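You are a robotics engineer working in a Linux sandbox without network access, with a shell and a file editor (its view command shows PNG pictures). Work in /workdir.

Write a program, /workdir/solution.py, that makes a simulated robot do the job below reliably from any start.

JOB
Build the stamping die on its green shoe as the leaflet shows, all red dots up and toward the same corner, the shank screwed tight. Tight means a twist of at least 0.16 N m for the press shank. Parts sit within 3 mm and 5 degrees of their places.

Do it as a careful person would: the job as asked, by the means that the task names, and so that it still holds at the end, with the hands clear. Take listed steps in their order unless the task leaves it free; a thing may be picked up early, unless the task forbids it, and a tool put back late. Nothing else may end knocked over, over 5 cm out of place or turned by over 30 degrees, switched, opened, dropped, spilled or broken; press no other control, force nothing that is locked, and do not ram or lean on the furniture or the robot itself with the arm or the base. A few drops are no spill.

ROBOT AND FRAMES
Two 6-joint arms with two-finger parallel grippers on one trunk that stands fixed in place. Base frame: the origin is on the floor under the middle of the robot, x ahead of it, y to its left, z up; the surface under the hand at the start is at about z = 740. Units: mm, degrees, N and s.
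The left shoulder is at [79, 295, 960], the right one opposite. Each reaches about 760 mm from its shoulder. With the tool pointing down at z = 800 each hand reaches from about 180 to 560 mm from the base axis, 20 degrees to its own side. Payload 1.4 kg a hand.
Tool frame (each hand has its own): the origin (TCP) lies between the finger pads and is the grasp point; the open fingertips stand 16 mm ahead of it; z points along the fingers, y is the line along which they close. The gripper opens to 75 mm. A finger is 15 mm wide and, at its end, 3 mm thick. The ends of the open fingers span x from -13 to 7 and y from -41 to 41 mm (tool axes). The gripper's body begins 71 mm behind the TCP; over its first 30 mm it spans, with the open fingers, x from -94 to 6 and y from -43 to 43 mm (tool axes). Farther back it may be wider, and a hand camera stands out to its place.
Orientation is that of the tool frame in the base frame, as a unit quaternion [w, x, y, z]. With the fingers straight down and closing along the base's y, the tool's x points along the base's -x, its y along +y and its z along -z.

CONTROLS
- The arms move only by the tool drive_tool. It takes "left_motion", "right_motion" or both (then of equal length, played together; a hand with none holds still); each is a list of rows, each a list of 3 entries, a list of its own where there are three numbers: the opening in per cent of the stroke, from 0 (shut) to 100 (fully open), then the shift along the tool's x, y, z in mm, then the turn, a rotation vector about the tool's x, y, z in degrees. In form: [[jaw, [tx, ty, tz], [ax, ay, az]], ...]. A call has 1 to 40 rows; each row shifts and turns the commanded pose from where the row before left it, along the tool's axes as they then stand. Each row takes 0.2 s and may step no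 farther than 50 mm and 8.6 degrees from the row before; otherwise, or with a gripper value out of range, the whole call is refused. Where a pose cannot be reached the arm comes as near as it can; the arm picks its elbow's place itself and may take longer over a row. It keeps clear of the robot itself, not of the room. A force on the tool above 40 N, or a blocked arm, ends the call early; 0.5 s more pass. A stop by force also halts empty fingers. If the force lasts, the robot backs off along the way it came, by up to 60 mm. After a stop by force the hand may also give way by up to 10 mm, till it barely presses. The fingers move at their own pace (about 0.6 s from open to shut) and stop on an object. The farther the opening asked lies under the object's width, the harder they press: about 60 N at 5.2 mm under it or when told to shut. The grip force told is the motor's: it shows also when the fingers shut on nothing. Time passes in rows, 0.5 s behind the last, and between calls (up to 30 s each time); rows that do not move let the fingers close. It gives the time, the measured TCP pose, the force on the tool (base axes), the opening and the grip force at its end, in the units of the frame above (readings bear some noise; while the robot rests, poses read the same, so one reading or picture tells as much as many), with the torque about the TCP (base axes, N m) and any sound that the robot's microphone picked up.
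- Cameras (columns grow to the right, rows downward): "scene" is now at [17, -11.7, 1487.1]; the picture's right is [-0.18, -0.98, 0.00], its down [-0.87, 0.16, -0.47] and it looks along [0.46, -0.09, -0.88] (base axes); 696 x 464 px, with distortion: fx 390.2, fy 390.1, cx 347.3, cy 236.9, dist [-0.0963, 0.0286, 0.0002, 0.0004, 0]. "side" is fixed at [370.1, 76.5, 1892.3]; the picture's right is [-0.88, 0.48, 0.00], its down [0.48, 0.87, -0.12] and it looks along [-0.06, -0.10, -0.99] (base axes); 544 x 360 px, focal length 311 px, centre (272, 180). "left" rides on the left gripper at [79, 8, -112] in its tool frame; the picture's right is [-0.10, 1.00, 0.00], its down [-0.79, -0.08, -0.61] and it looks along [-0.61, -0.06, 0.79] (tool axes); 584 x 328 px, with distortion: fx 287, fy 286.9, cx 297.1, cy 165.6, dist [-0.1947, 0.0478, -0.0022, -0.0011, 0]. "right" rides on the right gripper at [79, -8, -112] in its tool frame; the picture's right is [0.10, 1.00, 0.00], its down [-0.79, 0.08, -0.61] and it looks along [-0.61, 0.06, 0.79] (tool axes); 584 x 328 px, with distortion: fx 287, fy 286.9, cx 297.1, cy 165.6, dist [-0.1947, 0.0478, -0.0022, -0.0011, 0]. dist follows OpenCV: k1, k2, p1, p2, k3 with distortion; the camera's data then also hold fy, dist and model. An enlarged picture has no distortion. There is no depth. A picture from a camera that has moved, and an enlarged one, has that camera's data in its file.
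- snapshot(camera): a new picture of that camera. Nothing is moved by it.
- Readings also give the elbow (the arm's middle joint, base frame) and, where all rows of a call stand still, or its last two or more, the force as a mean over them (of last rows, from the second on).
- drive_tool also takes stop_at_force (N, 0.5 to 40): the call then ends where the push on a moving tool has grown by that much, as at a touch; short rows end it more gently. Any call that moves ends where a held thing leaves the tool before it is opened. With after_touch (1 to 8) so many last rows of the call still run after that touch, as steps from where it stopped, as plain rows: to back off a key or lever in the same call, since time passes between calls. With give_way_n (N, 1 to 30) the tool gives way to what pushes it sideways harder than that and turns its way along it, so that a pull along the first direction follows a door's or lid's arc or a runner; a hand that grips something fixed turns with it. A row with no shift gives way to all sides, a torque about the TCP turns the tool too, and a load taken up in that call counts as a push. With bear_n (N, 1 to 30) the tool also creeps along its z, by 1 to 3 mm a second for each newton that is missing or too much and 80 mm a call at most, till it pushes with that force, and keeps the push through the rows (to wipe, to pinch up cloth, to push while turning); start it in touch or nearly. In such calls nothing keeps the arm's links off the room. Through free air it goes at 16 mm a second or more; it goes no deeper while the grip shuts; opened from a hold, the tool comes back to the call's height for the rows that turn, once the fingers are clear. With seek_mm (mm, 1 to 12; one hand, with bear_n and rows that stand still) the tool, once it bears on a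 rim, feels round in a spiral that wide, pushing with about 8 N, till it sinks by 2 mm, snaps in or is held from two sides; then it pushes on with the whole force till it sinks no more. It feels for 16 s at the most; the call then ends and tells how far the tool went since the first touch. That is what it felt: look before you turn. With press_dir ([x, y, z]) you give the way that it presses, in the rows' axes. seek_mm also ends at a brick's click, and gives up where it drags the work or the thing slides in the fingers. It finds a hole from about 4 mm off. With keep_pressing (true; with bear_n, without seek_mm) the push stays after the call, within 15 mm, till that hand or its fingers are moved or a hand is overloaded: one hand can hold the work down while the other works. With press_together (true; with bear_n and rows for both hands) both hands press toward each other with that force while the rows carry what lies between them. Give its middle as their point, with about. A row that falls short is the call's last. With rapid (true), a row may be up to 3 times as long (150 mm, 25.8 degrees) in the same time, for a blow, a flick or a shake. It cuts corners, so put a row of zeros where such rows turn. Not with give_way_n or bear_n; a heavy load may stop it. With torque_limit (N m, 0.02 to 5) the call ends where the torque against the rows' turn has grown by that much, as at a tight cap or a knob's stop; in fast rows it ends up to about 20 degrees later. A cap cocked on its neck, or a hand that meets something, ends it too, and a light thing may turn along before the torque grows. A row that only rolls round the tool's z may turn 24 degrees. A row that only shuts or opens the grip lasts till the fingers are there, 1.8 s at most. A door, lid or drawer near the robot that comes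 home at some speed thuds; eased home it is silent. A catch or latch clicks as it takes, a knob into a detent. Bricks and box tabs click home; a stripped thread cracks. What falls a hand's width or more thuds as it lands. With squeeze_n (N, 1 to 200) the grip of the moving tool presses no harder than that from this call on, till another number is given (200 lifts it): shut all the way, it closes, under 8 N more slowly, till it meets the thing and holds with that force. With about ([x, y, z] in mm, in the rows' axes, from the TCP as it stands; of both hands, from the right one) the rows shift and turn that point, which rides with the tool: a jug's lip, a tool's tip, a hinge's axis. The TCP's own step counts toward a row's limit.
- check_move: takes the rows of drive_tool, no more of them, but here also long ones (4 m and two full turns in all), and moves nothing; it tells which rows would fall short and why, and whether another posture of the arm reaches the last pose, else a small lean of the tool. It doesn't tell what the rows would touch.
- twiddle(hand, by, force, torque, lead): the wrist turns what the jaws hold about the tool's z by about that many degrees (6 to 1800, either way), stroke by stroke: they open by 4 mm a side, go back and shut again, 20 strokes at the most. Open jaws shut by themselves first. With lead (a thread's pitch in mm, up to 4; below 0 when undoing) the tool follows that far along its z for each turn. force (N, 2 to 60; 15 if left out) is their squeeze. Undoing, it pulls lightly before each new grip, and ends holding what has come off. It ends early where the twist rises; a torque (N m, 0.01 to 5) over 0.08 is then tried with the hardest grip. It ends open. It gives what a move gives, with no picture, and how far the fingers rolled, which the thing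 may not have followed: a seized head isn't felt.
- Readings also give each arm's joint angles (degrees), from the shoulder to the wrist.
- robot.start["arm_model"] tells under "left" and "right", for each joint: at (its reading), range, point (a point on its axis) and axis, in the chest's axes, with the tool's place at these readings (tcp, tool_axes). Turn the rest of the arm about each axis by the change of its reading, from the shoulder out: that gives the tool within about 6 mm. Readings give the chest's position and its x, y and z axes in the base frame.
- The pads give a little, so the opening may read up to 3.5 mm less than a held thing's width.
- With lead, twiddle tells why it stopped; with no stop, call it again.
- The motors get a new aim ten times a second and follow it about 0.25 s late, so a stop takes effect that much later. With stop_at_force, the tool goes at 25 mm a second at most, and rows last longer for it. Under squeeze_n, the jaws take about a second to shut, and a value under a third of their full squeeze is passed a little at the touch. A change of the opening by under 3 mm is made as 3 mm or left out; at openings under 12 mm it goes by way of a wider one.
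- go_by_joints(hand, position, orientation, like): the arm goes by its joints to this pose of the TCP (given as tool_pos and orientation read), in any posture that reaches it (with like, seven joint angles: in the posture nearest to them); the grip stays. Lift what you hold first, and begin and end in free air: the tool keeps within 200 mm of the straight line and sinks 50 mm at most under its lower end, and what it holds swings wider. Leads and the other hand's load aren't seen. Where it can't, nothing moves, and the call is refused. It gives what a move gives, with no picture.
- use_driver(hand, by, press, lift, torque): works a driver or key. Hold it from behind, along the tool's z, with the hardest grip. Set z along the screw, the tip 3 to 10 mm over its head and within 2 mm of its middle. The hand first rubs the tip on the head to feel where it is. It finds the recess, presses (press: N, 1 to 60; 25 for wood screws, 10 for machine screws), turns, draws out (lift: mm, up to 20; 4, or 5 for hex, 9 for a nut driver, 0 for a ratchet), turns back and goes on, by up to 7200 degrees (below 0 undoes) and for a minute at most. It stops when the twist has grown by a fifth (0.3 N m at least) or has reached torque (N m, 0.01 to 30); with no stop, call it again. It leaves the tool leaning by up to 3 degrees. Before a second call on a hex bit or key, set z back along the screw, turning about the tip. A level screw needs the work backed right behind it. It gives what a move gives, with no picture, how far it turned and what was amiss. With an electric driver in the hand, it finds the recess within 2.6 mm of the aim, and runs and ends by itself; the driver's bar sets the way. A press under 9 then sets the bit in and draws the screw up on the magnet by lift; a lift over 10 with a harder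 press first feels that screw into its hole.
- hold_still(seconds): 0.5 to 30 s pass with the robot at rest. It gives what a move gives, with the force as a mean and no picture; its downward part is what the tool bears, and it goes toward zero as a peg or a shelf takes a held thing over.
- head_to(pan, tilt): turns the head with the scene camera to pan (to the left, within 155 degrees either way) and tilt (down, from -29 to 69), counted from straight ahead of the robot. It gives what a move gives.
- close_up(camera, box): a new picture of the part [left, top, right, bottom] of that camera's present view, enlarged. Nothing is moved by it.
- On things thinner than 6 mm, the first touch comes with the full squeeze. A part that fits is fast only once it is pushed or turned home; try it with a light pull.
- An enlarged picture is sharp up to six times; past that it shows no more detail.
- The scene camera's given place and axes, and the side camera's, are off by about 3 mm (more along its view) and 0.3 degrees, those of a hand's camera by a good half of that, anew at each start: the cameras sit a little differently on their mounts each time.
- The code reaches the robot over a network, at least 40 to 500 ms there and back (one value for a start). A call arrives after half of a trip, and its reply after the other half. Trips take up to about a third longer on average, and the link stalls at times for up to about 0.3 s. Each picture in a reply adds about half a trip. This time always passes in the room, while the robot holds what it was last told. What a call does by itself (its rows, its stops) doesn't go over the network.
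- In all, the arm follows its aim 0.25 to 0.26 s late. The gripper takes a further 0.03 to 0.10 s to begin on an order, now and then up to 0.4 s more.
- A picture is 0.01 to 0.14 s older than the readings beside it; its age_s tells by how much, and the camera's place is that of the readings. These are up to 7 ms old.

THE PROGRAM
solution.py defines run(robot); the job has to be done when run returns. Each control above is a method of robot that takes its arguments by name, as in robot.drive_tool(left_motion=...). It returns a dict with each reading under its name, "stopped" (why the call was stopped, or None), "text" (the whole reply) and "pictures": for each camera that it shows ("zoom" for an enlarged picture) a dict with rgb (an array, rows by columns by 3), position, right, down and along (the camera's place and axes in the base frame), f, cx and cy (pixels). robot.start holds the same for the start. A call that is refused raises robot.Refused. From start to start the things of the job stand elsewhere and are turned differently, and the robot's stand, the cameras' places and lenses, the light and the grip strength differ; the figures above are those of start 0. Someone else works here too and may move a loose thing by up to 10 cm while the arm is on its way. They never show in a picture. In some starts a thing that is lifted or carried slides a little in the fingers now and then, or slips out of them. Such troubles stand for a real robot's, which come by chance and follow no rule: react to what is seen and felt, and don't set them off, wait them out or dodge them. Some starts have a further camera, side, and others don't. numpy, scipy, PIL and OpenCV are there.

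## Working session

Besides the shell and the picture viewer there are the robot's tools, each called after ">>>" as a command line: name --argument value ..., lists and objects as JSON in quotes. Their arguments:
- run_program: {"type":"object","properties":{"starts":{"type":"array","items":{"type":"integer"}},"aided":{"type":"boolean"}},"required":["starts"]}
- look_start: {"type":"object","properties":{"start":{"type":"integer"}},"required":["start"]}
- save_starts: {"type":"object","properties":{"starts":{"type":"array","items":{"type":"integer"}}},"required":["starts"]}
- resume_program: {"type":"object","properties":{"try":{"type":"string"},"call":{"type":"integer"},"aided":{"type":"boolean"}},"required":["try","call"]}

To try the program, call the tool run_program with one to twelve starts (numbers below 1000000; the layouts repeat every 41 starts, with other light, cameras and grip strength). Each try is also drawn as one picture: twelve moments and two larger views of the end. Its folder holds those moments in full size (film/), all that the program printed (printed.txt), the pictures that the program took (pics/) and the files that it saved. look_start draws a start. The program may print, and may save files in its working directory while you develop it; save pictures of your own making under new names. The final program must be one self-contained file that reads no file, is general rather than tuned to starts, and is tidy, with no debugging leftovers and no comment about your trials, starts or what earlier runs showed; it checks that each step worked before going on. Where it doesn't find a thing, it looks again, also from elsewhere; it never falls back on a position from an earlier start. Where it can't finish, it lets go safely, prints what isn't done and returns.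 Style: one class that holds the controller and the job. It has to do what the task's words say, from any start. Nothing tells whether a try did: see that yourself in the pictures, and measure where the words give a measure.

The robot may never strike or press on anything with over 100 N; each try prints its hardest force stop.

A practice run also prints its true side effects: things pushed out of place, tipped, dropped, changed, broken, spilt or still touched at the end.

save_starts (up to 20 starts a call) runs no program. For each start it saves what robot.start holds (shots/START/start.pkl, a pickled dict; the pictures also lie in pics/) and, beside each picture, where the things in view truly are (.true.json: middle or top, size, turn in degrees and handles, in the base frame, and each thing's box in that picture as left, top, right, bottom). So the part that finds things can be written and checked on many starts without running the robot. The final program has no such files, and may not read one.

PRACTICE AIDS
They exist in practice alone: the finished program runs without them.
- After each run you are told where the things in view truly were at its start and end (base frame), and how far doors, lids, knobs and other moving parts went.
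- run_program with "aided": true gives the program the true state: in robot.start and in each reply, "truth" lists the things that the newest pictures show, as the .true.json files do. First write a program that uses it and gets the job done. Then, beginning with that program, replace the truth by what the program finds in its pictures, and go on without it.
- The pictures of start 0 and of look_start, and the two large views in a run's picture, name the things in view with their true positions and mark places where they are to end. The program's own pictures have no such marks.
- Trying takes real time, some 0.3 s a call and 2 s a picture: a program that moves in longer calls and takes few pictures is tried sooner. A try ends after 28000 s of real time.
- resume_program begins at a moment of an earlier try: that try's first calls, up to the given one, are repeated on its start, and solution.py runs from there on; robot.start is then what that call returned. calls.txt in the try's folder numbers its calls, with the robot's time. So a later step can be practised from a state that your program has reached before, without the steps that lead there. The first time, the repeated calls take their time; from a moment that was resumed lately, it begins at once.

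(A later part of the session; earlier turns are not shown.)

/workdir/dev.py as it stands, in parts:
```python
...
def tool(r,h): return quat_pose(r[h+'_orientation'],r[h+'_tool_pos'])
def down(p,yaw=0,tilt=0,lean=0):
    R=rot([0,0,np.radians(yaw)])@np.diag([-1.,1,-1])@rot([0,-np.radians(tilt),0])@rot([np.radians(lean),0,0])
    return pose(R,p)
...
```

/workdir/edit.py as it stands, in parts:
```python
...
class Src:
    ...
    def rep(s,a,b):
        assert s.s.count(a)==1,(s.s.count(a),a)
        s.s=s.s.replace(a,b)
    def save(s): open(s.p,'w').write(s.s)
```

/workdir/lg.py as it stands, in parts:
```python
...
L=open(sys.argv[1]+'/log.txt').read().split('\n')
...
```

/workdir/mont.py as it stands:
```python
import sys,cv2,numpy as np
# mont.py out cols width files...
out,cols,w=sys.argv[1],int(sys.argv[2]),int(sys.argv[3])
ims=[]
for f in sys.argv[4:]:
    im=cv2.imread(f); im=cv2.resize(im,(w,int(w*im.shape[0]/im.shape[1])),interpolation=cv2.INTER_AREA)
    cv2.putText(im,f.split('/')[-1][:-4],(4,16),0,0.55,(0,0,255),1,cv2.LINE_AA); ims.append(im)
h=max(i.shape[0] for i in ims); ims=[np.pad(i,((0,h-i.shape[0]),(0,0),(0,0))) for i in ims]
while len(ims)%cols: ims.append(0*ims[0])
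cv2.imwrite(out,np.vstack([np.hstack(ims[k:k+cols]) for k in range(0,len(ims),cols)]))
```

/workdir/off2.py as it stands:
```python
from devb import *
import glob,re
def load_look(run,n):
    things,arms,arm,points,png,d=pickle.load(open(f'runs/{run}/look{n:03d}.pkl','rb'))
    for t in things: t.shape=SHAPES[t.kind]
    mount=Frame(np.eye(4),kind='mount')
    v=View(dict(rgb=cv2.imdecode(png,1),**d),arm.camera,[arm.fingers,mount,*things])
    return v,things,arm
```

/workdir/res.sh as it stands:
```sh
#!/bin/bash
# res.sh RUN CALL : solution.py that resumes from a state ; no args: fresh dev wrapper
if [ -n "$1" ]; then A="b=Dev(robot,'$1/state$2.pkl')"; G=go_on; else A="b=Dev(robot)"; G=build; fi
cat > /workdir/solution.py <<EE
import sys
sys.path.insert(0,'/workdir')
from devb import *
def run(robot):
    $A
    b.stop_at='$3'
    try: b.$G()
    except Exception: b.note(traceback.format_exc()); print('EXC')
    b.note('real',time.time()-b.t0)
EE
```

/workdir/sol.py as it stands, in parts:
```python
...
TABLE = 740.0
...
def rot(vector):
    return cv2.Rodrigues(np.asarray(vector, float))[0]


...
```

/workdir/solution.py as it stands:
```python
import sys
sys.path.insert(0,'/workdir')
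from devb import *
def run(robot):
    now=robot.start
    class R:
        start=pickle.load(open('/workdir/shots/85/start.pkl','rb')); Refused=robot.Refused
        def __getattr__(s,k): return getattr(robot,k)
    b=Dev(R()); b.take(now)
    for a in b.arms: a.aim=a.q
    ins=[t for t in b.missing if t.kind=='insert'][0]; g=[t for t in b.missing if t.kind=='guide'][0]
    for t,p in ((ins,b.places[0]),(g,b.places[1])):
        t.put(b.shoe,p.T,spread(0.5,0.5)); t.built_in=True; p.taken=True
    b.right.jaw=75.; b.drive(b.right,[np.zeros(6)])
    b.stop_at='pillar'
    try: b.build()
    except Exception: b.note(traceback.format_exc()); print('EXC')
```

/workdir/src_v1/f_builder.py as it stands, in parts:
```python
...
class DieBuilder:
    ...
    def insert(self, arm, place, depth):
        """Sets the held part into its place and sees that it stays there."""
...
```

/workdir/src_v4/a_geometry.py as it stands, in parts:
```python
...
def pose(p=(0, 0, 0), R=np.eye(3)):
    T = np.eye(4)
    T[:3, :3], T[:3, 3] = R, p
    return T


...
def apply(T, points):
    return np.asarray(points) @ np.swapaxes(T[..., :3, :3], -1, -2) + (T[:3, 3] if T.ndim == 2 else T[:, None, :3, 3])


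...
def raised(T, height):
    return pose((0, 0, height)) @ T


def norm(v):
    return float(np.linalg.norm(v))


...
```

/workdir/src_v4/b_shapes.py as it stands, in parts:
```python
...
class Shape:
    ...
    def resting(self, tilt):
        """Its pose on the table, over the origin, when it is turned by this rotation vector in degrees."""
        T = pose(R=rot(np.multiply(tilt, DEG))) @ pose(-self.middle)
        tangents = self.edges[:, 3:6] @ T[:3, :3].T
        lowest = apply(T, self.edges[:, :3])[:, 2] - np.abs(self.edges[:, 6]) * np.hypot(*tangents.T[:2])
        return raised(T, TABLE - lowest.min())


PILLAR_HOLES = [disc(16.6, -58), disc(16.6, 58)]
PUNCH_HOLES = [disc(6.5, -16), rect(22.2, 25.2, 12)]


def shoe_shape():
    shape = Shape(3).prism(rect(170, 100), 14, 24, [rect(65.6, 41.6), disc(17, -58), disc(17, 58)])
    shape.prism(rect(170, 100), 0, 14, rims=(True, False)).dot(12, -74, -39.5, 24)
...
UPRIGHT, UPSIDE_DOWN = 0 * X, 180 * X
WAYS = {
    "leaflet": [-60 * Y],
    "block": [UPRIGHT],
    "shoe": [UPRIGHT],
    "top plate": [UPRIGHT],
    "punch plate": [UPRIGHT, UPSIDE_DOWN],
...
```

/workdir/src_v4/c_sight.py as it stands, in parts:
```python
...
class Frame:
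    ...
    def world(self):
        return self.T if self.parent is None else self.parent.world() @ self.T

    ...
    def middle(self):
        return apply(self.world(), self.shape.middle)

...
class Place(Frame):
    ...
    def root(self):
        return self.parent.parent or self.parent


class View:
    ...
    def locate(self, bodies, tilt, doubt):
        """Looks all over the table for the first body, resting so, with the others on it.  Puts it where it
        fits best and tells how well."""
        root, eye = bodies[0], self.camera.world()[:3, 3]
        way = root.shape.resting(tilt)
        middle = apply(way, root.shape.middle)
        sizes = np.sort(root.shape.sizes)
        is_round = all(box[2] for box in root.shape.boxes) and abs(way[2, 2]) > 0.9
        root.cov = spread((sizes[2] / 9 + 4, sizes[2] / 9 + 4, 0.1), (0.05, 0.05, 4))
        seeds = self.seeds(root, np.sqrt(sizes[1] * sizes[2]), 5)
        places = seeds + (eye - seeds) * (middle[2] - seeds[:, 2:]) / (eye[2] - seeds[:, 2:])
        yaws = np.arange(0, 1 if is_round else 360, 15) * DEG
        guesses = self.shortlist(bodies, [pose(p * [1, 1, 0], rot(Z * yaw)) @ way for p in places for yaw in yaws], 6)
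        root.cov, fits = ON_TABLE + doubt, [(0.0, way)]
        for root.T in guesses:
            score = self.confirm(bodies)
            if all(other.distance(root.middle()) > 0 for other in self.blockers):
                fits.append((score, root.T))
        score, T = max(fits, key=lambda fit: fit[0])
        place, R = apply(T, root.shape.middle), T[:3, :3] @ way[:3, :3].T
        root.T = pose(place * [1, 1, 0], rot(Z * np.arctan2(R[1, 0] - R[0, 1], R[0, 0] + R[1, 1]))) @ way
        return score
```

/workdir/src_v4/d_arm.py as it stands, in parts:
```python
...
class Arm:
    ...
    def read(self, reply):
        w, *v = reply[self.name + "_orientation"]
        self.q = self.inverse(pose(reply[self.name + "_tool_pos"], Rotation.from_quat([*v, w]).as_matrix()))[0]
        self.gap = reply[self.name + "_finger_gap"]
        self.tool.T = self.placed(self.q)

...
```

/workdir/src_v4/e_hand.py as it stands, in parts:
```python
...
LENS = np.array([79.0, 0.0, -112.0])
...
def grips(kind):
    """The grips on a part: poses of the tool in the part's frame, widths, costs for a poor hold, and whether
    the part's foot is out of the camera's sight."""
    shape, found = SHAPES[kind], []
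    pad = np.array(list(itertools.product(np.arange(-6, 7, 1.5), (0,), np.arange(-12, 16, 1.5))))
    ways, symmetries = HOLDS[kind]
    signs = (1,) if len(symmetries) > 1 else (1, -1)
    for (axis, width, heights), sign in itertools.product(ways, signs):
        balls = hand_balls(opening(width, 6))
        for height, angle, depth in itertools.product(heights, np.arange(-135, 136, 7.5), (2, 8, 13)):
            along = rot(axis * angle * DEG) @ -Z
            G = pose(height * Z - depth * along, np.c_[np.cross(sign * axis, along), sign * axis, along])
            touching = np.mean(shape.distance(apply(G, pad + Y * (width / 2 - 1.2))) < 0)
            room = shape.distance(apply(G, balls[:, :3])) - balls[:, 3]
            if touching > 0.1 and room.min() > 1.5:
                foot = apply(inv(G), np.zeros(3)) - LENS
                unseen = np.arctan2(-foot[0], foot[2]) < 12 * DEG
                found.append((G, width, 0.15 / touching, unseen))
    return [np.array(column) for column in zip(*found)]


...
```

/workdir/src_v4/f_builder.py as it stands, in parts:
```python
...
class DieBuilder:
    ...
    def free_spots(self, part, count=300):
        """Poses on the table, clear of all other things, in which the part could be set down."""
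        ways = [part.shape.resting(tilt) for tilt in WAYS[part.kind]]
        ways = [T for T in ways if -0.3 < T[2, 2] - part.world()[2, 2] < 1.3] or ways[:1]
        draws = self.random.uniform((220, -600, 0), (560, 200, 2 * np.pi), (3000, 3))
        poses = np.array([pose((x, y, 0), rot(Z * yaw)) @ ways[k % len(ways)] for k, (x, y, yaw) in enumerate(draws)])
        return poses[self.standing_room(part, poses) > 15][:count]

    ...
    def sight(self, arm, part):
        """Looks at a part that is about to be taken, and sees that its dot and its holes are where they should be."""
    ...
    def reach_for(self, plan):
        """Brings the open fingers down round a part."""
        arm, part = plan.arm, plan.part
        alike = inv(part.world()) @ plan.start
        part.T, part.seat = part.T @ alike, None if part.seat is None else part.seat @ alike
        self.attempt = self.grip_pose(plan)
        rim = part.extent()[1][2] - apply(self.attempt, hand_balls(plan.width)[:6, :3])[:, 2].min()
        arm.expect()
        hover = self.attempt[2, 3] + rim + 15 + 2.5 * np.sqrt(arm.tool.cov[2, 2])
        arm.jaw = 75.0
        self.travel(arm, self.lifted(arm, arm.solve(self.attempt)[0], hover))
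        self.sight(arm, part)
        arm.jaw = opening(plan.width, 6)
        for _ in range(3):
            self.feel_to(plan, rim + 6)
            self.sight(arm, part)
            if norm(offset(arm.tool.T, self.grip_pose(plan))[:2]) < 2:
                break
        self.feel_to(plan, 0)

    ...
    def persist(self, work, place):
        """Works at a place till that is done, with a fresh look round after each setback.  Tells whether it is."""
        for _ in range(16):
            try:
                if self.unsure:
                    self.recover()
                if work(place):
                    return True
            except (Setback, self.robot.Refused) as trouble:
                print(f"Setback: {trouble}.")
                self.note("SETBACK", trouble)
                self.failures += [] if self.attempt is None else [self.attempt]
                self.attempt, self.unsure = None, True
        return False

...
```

```bash
cd /workdir; R=runs/041_start85; python3 mont.py v/m.png 4 400 $R/look012.jpg $R/look013.jpg $R/look014.jpg $R/look015.jpg $R/look02[4-9].jpg $R/look03[0-5].jpg; python3 - <<'E'
from off2 import *
for n in (12,15,26,27,28,30):
    v,things,arm=load_look('041_start85',n)
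    g=[t for t in things if t.kind=='guide' and not t.built_in][0]
    print(n,'tool z',arm.tool.T[:3,2].round(2),'p',arm.tool.T[:3,3].round(1),'g',g.middle().round(1),'in tool',apply(inv(arm.tool.T),g.middle()).round(1),'down in tool',(-arm.tool.T[2,:3]).round(2))
E
python3 lg.py runs/041_start85 484 560 200 | grep -v " \. r"
```

```text
12 tool z [ 0.01  0.5  -0.87] p [ 288.6 -188.7  788. ] g [ 289.  -181.2  747. ] in tool [-14.    0.3  39.2] down in tool [-0.5   0.    0.87]
15 tool z [-0.    0.5  -0.87] p [ 289.9 -186.5  774.2] g [ 291.4 -178.5  746.7] in tool [-6.7  1.6 27.8] down in tool [-0.5   0.01  0.87]
26 tool z [ 0.1  -0.51 -0.85] p [ 309.6 -159.4  761. ] g [ 312.3 -166.3  746.8] in tool [-1.2 -1.3 15.9] down in tool [-0.52  0.    0.85]
27 tool z [ 0.1  -0.51 -0.86] p [ 309.8 -160.9  761.2] g [ 311.2 -167.1  746.7] in tool [-2.  -0.2 15.7] down in tool [-0.52  0.    0.86]
28 tool z [ 0.1  -0.5  -0.86] p [ 313.1 -161.8  801.4] g [ 313.7 -163.8  781.2] in tool [-8.5  0.  18.5] down in tool [-0.51  0.01  0.86]
30 tool z [ 0.87  0.14 -0.48] p [ 386.  -148.8  800.5] g [ 402.6 -146.2  792.8] in tool [-1.3 -0.1 18.5] down in tool [0.88 0.02 0.48]
 487.4 look 16 guide [0.77 0.77 0.96] f 673 rel [0.73 1.97 -0.67 | 0.23 -1.31 -0.17] 
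 489.6 look 17 guide [0.75 0.75 0.92] f 818 rel [0.03 0.11 -0.46 | -0.05 -0.06 0.17] 
 492.0 look 18 guide [0.73 0.73 0.89] f 777 rel [-0.30 0.49 0.11 | 0.02 0.03 0.07] 
 496.8 hold 19 guide 0.77 [-0.32 0.19 0.66 | 0.08 1.38 -0.33]
 504.2 hold 20 guide 0.78 [-0.15 0.00 0.91 | -0.04 -1.50 0.18]
 512.4 look 21 guide [0.75 0.75 0.95] f 785 rel [-1.09 -0.04 -0.33 | 0.62 0.06 0.32] 
 512.4 MARK guide 72
 512.4 plan guide 4.16 (np.float64(4.648642525416384), 'right', array([ 304.52, -199.68, 747. ])) None
 522.9 look 22 guide [0.78 0.78 0.57] f 826 rel [-0.05 6.00 4.53 | -0.07 0.06 -0.55] 
 525.5 look 23 guide [0.89 0.89 0.51] f 820 rel [-1.13 0.66 0.89 | -0.06 0.13 -0.23] 
 527.4 look 24 guide [0.91 0.91 0.56] f 826 rel [0.24 0.00 0.26 | -0.17 0.06 -0.01] 
 530.0 look 25 guide [0.91 0.91 0.35] f 827 rel [-0.12 0.61 0.85 | -0.01 0.28 -0.09] 
 531.9 look 26 guide [0.91 0.91 0.42] f 826 rel [-3.16 1.88 0.29 | 0.19 0.15 -0.32] 
 533.8 look 27 guide [0.9 0.9 0.45] f 827 rel [0.87 0.46 1.13 | -0.07 0.14 -0.00] 
 539.1 hold 28 guide 0.99 [5.97 0.00 1.63 | -0.36 3.28 0.74]
 546.0 hold 29 guide 0.83 [1.48 -0.00 -2.02 | 0.05 0.51 0.15]
 548.0 hold 30 guide 0.87 [-0.66 -0.01 1.36 | 0.05 0.06 -0.40]
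 548.0 look 30 shoe [0.82 0.82 0.11] f 291 rel [0.12 3.31 -7.93 | 0.81 1.16 1.38] 
 550.2 hold 31 guide 0.85 [0.70 -0.02 -1.42 | -0.08 -0.26 0.23]
 550.2 look 31 shoe [0.78 0.78 0.01] f 788 rel [1.00 0.50 -0.16 | -0.00 0.12 0.20] 
 550.2 error [-1.0 0.6 11.8 | 0.3 -0.7 -0.0]
 552.1 hold 32 guide 0.85 [0.06 0.02 -0.09 | -0.02 -0.04 -0.01]
 552.1 look 32 shoe [0.8 0.8 0.01] f 803 rel [0.60 0.02 -0.38 | 0.05 -0.07 -0.14] 
 552.1 error [-0.0 0.5 11.9 | 0.3 0.0 -0.1]
 555.0 hold 33 guide 0.84 [-0.02 -0.02 0.04 | 0.02 0.07 0.03]
 555.0 look 33 shoe [0.74 0.74 0.02] f 796 rel [-0.92 0.66 0.22 | 0.03 -0.08 -0.01] 
 555.0 error [3.2 1.4 8.1 | 0.6 -0.9 -0.0]
  File "solution.py", line 16, in run
    try: b.build()
         ~~~~~~~^^
  File "/workdir/sol.py", line 1974, in build
    while steps and self.persist(*steps[0][1:]):
                    ~~~~~~~~~~~~^^^^^^^^^^^^^^^
  File "/workdir/sol.py", line 1946, in persist
    if work(place):
       ~~~~^^^^^^^
  File "/workdir/devb.py", line 69, in bring
    if not place.taken and place.kind==getattr(s,'stop_at',None): raise RuntimeError('stop')
                                                                  ^^^^^^^^^^^^^^^^^^^^^^^^^^
RuntimeError: stop
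```

View /workdir/v/m.png

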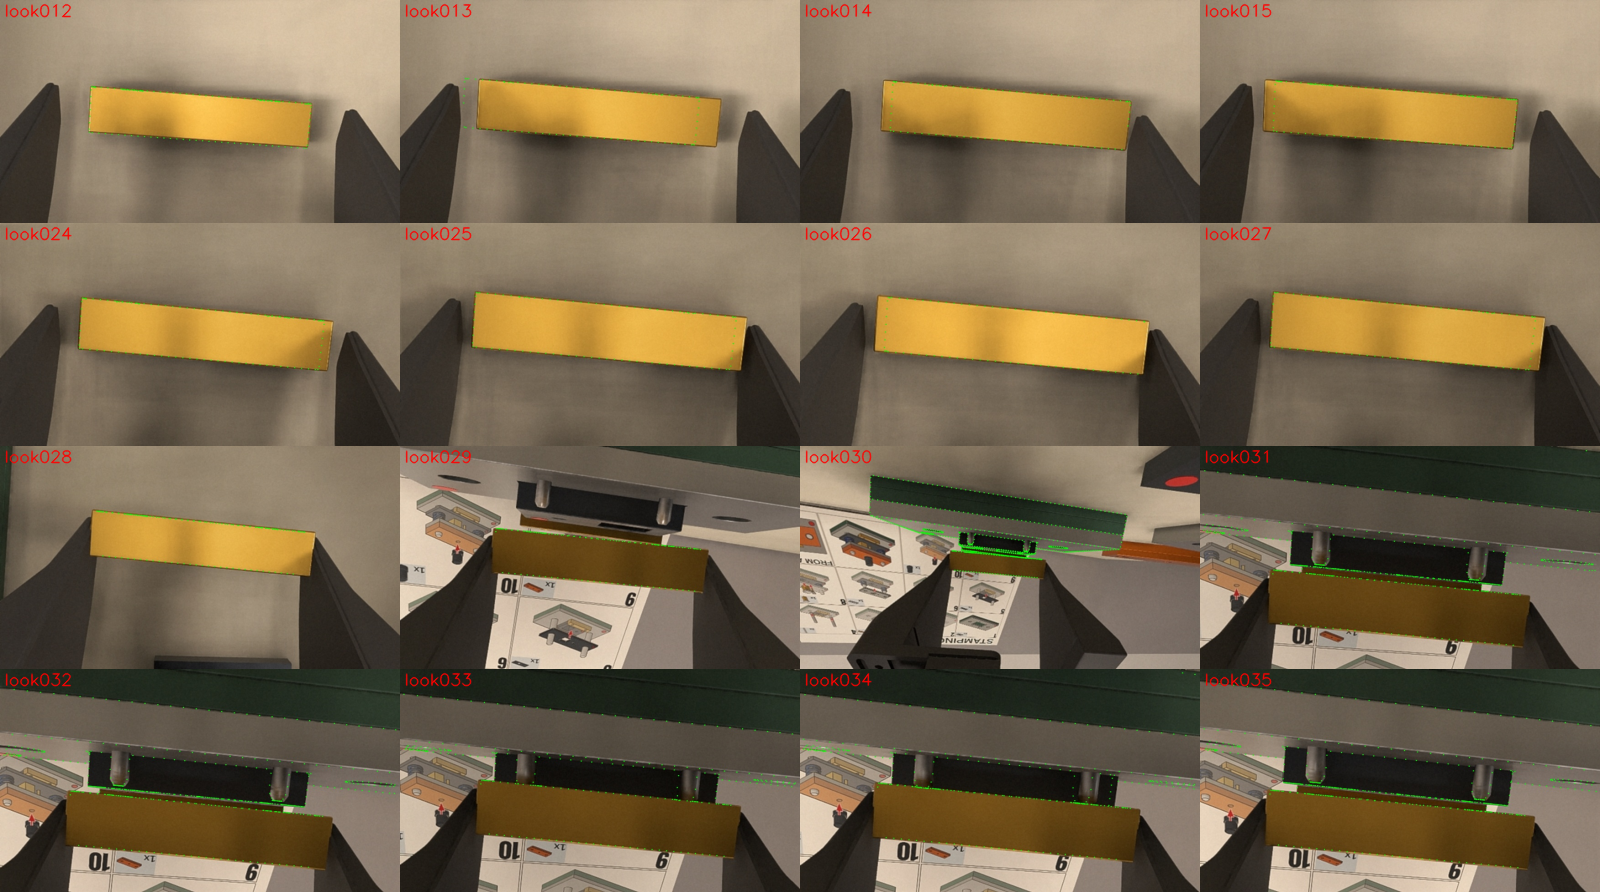

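```bash
cd /workdir; grep -h "stopped" runs/041_start85/log.txt | sed -E 's/ +/ /g' | cut -c1-200 | grep -v "as much as was asked"; python3 lg.py runs/041_start85 412 424 230 | grep -v "^ *[A-Za-z~^]"; cat > q14.py <<'E'
from off2 import *
import glob,collections
st=collections.defaultdict(list)
for f in sorted(glob.glob('runs/03[369]_start*/log.txt')):
    run=f.split('/')[1]; L=open(f).read().split('\n'); cur=None
    for i,l in enumerate(L):
        if 'MARK' in l:
            if cur: st[cur['k']].append(cur)
            cur=None; kind=' '.join(l.split()[2:-1])
        m=re.match(r' *[\d.]+ +(look|hold) (\d+) ',l)
        if m and ' error ' in L[i+1] and 'MARK' not in L[i+2]:
            if cur is None:
                v,things,arm=load_look(run,int(m[2]))
                if not arm.held: continue
                r=arm.held.world()[:3,3]-arm.camera.world()[:3,3]
                cur=dict(k=kind,el=np.degrees(np.arcsin(-r[2]/norm(r))),tilt=np.degrees(np.arccos(-arm.tool.T[2,2])),n=0,run=run)
            cur['n']+=1
for k,v in st.items():
    print(k,' '.join(f"{c['el']:.0f}:{c['n']}" for c in sorted(v,key=lambda c:c['el'])))
E
OMP_NUM_THREADS=1 python3 q14.py
```

```text
 536.8 . r 1 miss [2.99 -5.36 8.92 | -2.05 -1.00 0.89] F [-1.3, -1.0, 3.2] Tz 0.01 gap 67.00 54.80 stopped in row 1 (right hand): the force on the tool passed its limit at 40 N (the readings are from 
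 414.1 . r 1 miss [0.5 -0.2 -0.4 | 0.2 -0.2 0.0] F [-0.4, 0.1, 1.3] Tz -0.0 gap 67.30 54.30 
 416.3 . r 7 miss [-1.3 1.5 -0.5 | 0.1 0.1 0.2] F [0.3, -0.3, -1.6] Tz 0.0 gap 67.30 55.20 
 416.3 hold 9 guide 0.81 [-0.88 0.12 1.14 | -0.02 2.12 -0.12]
 418.9 . r 5 miss [0.3 0.0 1.8 | -0.2 0.2 -0.0] F [-0.3, -1.7, -0.9] Tz 0.0 gap 67.30 55.00 
 418.9 hold 10 guide 0.76 [0.14 0.06 -0.20 | 0.12 -0.71 -0.13]
 420.7 . r 1 miss [0.3 0.1 0.3 | 0.2 0.1 -0.2] F [-0.4, -0.7, -1.6] Tz 0.0 gap 67.30 55.10 
 422.8 . r 6 miss [-1.5 -1.9 19.5 | -0.3 -0.2 -0.3] F [0.0, 0.2, -0.1] Tz -0.0 gap 67.30 54.20 stopped in row 4 (right hand): the force on the tool changed by as much as was asked; the commanded pose now lies on the row's line, as
 423.9 . r 1 miss [-0.4 0.0 2.6 | -0.2 -0.0 0.0] F [-2.9, 1.0, 11.7] Tz 0.0 gap 67.30 55.20 


insert 34:3 46:3 47:3 48:4 48:5 49:6 60:4 60:3 60:3 60:3 60:5 61:4 61:3 61:4 62:3 62:4 62:3 62:3 62:3 62:4 64:4 67:8 67:3 68:3 75:6 80:5
guide -1:19 -0:29 26:8 32:6 36:4 40:23 41:4 47:4 47:11 47:3 49:3 50:4 50:3 50:3 52:4 53:3 53:5 54:3 55:4 56:4 57:6 57:3 57:3 59:5 60:10 60:5 60:3 60:3 60:5 60:3 60:9 60:6 60:5 60:4 61:6 61:6 61:3 61:6 61:9 62:5 62:6 64:6 64:3 65:5 66:33 67:4 67:12 67:6 68:3 69:3 70:5 70:8 73:3 74:5 74:4 75:4
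pillar 52:4 52:6 52:3 53:5 53:3 66:5 66:4 66:4 66:3 66:4 66:3 66:5 66:4 66:3 66:3 67:3 67:4 67:3 67:3 67:3 67:6 67:10 67:6 67:4 67:5 67:4 67:8 67:4 67:3 67:6 67:3 67:4 67:5 67:3 67:4 67:9 67:3 67:6 68:3 68:3 70:3 72:4 72:5 72:4 72:7 73:4 73:4 77:5 77:4 78:4 79:3 82:4
stripper 38:4 38:6 38:6 38:3 45:3 51:4 51:3 51:3 51:5 51:3 52:3 52:6 52:3 52:5 52:4 52:3 52:3 52:4 52:3 52:3 59:3 59:4 59:3 59:3 59:4 60:3
spring 2:5 18:4 25:5 26:4 27:5 39:4 40:5 59:4 59:4 59:4 59:3 59:3 59:5 59:5 59:10 59:3 59:3 59:3 59:4 59:4 59:3 59:3 59:7 59:3 59:5 60:3 60:5 60:3 60:3 60:4 60:5 60:4 60:3 60:5 60:9 60:4 60:6 60:6 61:4 61:3 61:7 61:3 61:4 61:4 63:6 65:7 66:6 66:3 71:5 73:4 73:3 82:4
punch plate 30:3 39:3 45:4 52:3 52:3 52:7 52:4 58:3 58:4 58:3 58:3 59:4 59:3 59:4 59:3 59:3 59:4 59:3 59:4 59:3 60:3 60:4 60:3 61:3 61:1 65:4
round punch 44:6 50:3 71:16 71:6 71:4 71:3 72:7 72:3 72:4 72:4 72:3 72:4 72:13 72:4 72:3 72:3 72:6 72:3 73:3 73:3 73:6 73:3 73:3 73:13 83:6 87:12
square punch 36:6 39:4 39:6 44:3 44:3 50:5 55:3 61:3 63:4 65:6 65:3 65:6 66:13 66:5 66:12 66:3 66:3 66:3 67:6 67:12 67:3 68:8 68:5 69:7 70:7 80:6
top plate 9:3 17:3 23:5 24:3 25:3 39:3 44:3 45:3 52:4 52:3 52:3 59:8 59:3 59:3 59:3 59:3 59:3 59:3 59:3 59:4 59:3 60:3 60:4 60:3 61:6 61:4
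shank 9:5 10:3 10:3 10:3 10:4 10:3 10:3 10:3 10:3 10:3 11:3 11:4 11:4 13:3 73:4 73:4 73:4 74:3 78:4 79:5 79:3 79:4 79:5 80:3 80:5 80:3 81:4
stroke 55:13 56:15 56:12 56:2 61:14 61:14 61:15 61:12 61:14 61:16 61:12 61:13 62:14 62:12 62:13 62:13 62:13 62:12 62:12 62:13 62:12 63:12 63:15 63:12 63:12 64:14 70:13
straighten 16:4 39:4 51:2 52:2 52:4 52:3 52:3 52:4 58:2 58:4 58:3 58:3 58:1 59:2 59:2 59:4 59:4 59:2 59:2 59:3 59:2 59:4 59:4 59:3 59:4 59:2 59:3 59:2 59:2 59:4 59:3 60:3 60:3
```

```bash
cd /workdir; cat > /tmp/e1.py <<'E'
import sys; sys.path.insert(0,'/workdir')
from edit import Src
s=Src('/workdir/src/b_shapes.py')
s.rep('''        return raised(T, TABLE - lowest.min())
''','''        return raised(T, TABLE - lowest.min())

    def fallen(self, T, tilt):
        """Its pose on the table when it comes down from pose T to rest in this way."""
        way = self.resting(tilt)
        R = T[:3, :3] @ way[:3, :3].T
        yaw = np.arctan2(R[1, 0] - R[0, 1], R[0, 0] + R[1, 1])
        return pose(apply(T, self.middle) * [1, 1, 0], rot(Z * yaw)) @ way
''')
s.save()
s=Src('/workdir/src/c_sight.py')
s.rep('''        place, R = apply(T, root.shape.middle), T[:3, :3] @ way[:3, :3].T
        root.T = pose(place * [1, 1, 0], rot(Z * np.arctan2(R[1, 0] - R[0, 1], R[0, 0] + R[1, 1]))) @ way
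''','''        root.T = root.shape.fallen(T, tilt)
''')
s.save()
s=Src('/workdir/src/e_hand.py')
s.rep('''                found.append((G, width, 0.15 / touching, unseen))
''','''                ray = shape.middle - apply(G, LENS)
                featureless = kind == "guide" and abs(ray[2]) < 0.25 * norm(ray)
                found.append((G, width, 0.15 / touching + 5 * featureless, unseen))
''')
s.rep('''widths, costs for a poor hold, and whether
    the part's foot is out of the camera's sight."""''','''widths, costs for a poor hold or a poor view,
    and whether the part's foot is out of the camera's sight."""''')
s.save()
s=Src('/workdir/src/f_builder.py')
s.rep('''        """Poses on the table, clear of all other things, in which the part could be set down."""
        ways = [part.shape.resting(tilt) for tilt in WAYS[part.kind]]
''','''        """Poses on the table, clear of all other things, in which the part could be set down.  A guide that lies
        on its side need only be turned so far that it tips upright."""
        tipped = [30 * X, -30 * X] if part.kind == "guide" and part.world()[2, 2] < 0.5 else []
        ways = [part.shape.resting(tilt) for tilt in WAYS[part.kind] + tipped]
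''')
s.rep('''        self.sight(arm, part)

    def lay_back''','''        if part.kind == "guide" and goal[2, 2] > 0.5:
            part.T = part.shape.fallen(part.T, UPRIGHT)
        self.sight(arm, part)

    def lay_back''')
s.rep("for _ in range(16):","for _ in range(30):")
s.save()
E
python3 /tmp/e1.py; python3 build.py
```

```text
2001 lines
```

>>> resume_program --try "038_start85" --call 209

```text
start 85: the program ran to its end; ended at 468 s after 57 calls; force stops 0; side effects: none; picture: runs/042_start85/film.png
truly, at the start (base frame, mm): die shoe middle [434.0, -140.0, 756.0], turned 100.0 degrees; die insert middle [365.0, -388.0, 750.0], turned 96.0 degrees; guide pillar middle [443.0, -451.0, 802.0], turned -92.0 degrees; strip guide middle [494.0, -292.0, 747.0], turned 128.0 degrees; die spring middle [386.0, -312.0, 756.0], turned -150.0 degrees; guide pillar middle [441.0, -501.0, 802.0], turned -92.0 degrees; strip guide middle [254.0, -204.0, 747.0], turned -46.0 degrees; die spring middle [627.0, -519.0, 756.0], turned -80.0 degrees; stripper plate middle [269.0, -49.0, 744.0], turned 104.0 degrees; punch plate middle [360.0, 58.0, 746.0], turned -91.0 degrees; round punch middle [440.0, -551.0, 775.0], turned -92.0 degrees; square punch middle [310.0, -327.0, 769.0], turned -100.0 degrees; top plate middle [461.0, 105.0, 749.0], turned 112.0 degrees; press shank middle [374.0, -670.0, 753.0], turned 53.0 degrees; tool block middle [441.0, -526.0, 755.0], turned -92.0 degrees; shank rest middle [330.0, -590.0, 745.0], turned -90.0 degrees
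truly, at the end (base frame, mm): die shoe middle [434.0, -140.0, 756.0], turned 100.0 degrees; die insert middle [434.0, -140.0, 764.0], turned 100.0 degrees; guide pillar middle [443.0, -451.0, 802.0], turned -92.0 degrees; strip guide middle [462.0, -136.0, 771.0], turned 99.0 degrees; die spring middle [386.0, -312.0, 756.0], turned -150.0 degrees; guide pillar middle [441.0, -501.0, 802.0], turned -92.0 degrees; strip guide middle [405.0, -145.0, 771.0], turned -80.0 degrees; die spring middle [627.0, -519.0, 756.0], turned -80.0 degrees; stripper plate middle [269.0, -49.0, 744.0], turned 104.0 degrees; punch plate middle [360.0, 58.0, 746.0], turned -91.0 degrees; round punch middle [440.0, -551.0, 775.0], turned -92.0 degrees; square punch middle [310.0, -327.0, 769.0], turned -100.0 degrees; top plate middle [461.0, 105.0, 749.0], turned 112.0 degrees; press shank middle [374.0, -670.0, 753.0], turned 53.0 degrees; leaflet middle [671.0, -254.0, 873.0], turned -89.0 degrees; tool block middle [441.0, -526.0, 755.0], turned -92.0 degrees
EXC
```

```bash
cd /workdir; python3 lg.py runs/042_start85 | head -5;  R=runs/042_start85; ls $R/look*.jpg | wc -l; python3 mont.py v/m.png 5 300 $(ls $R/look*.jpg | sed -n 6,20p)
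```

```text
372.2 #4 recover
372.2 #13 guide inf ((2.7), 'right', ([ 274.7, -188.1 , 743.5 ]))
435.2 #35 guide 0.6 (0.3,0d,z12) (0.8,0d,z6) (0.4,0d,z-0) (0.4,2d,z-1)
467.6 #57
18
```

View /workdir/v/m.png

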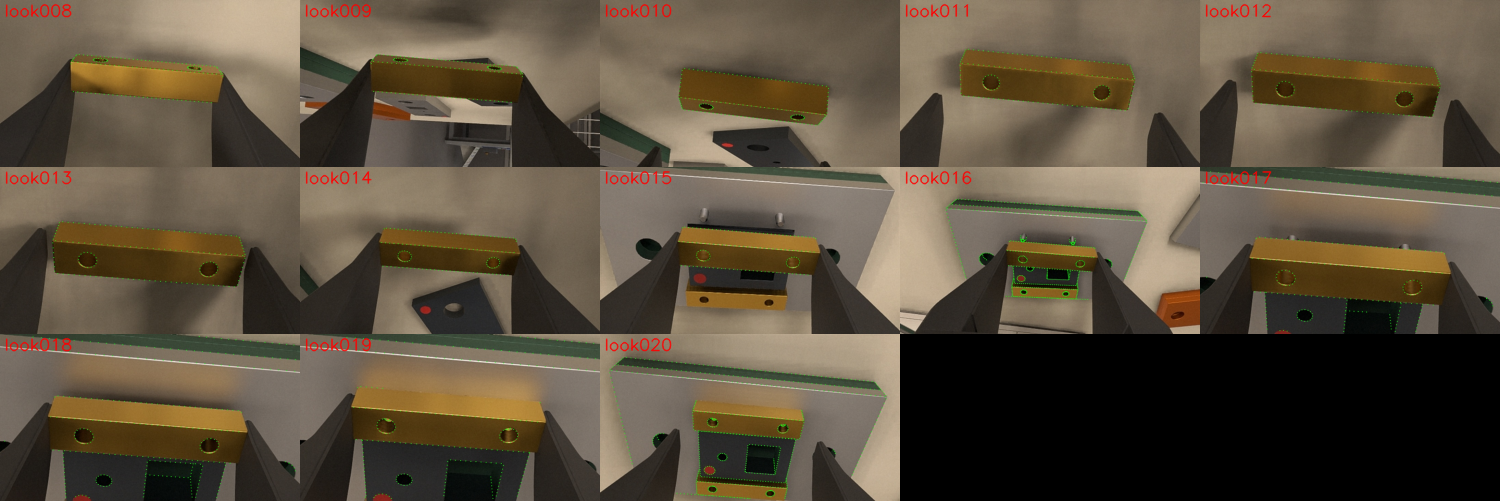

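```bash
cd /workdir; ./res.sh
```

```text
(no output)
```

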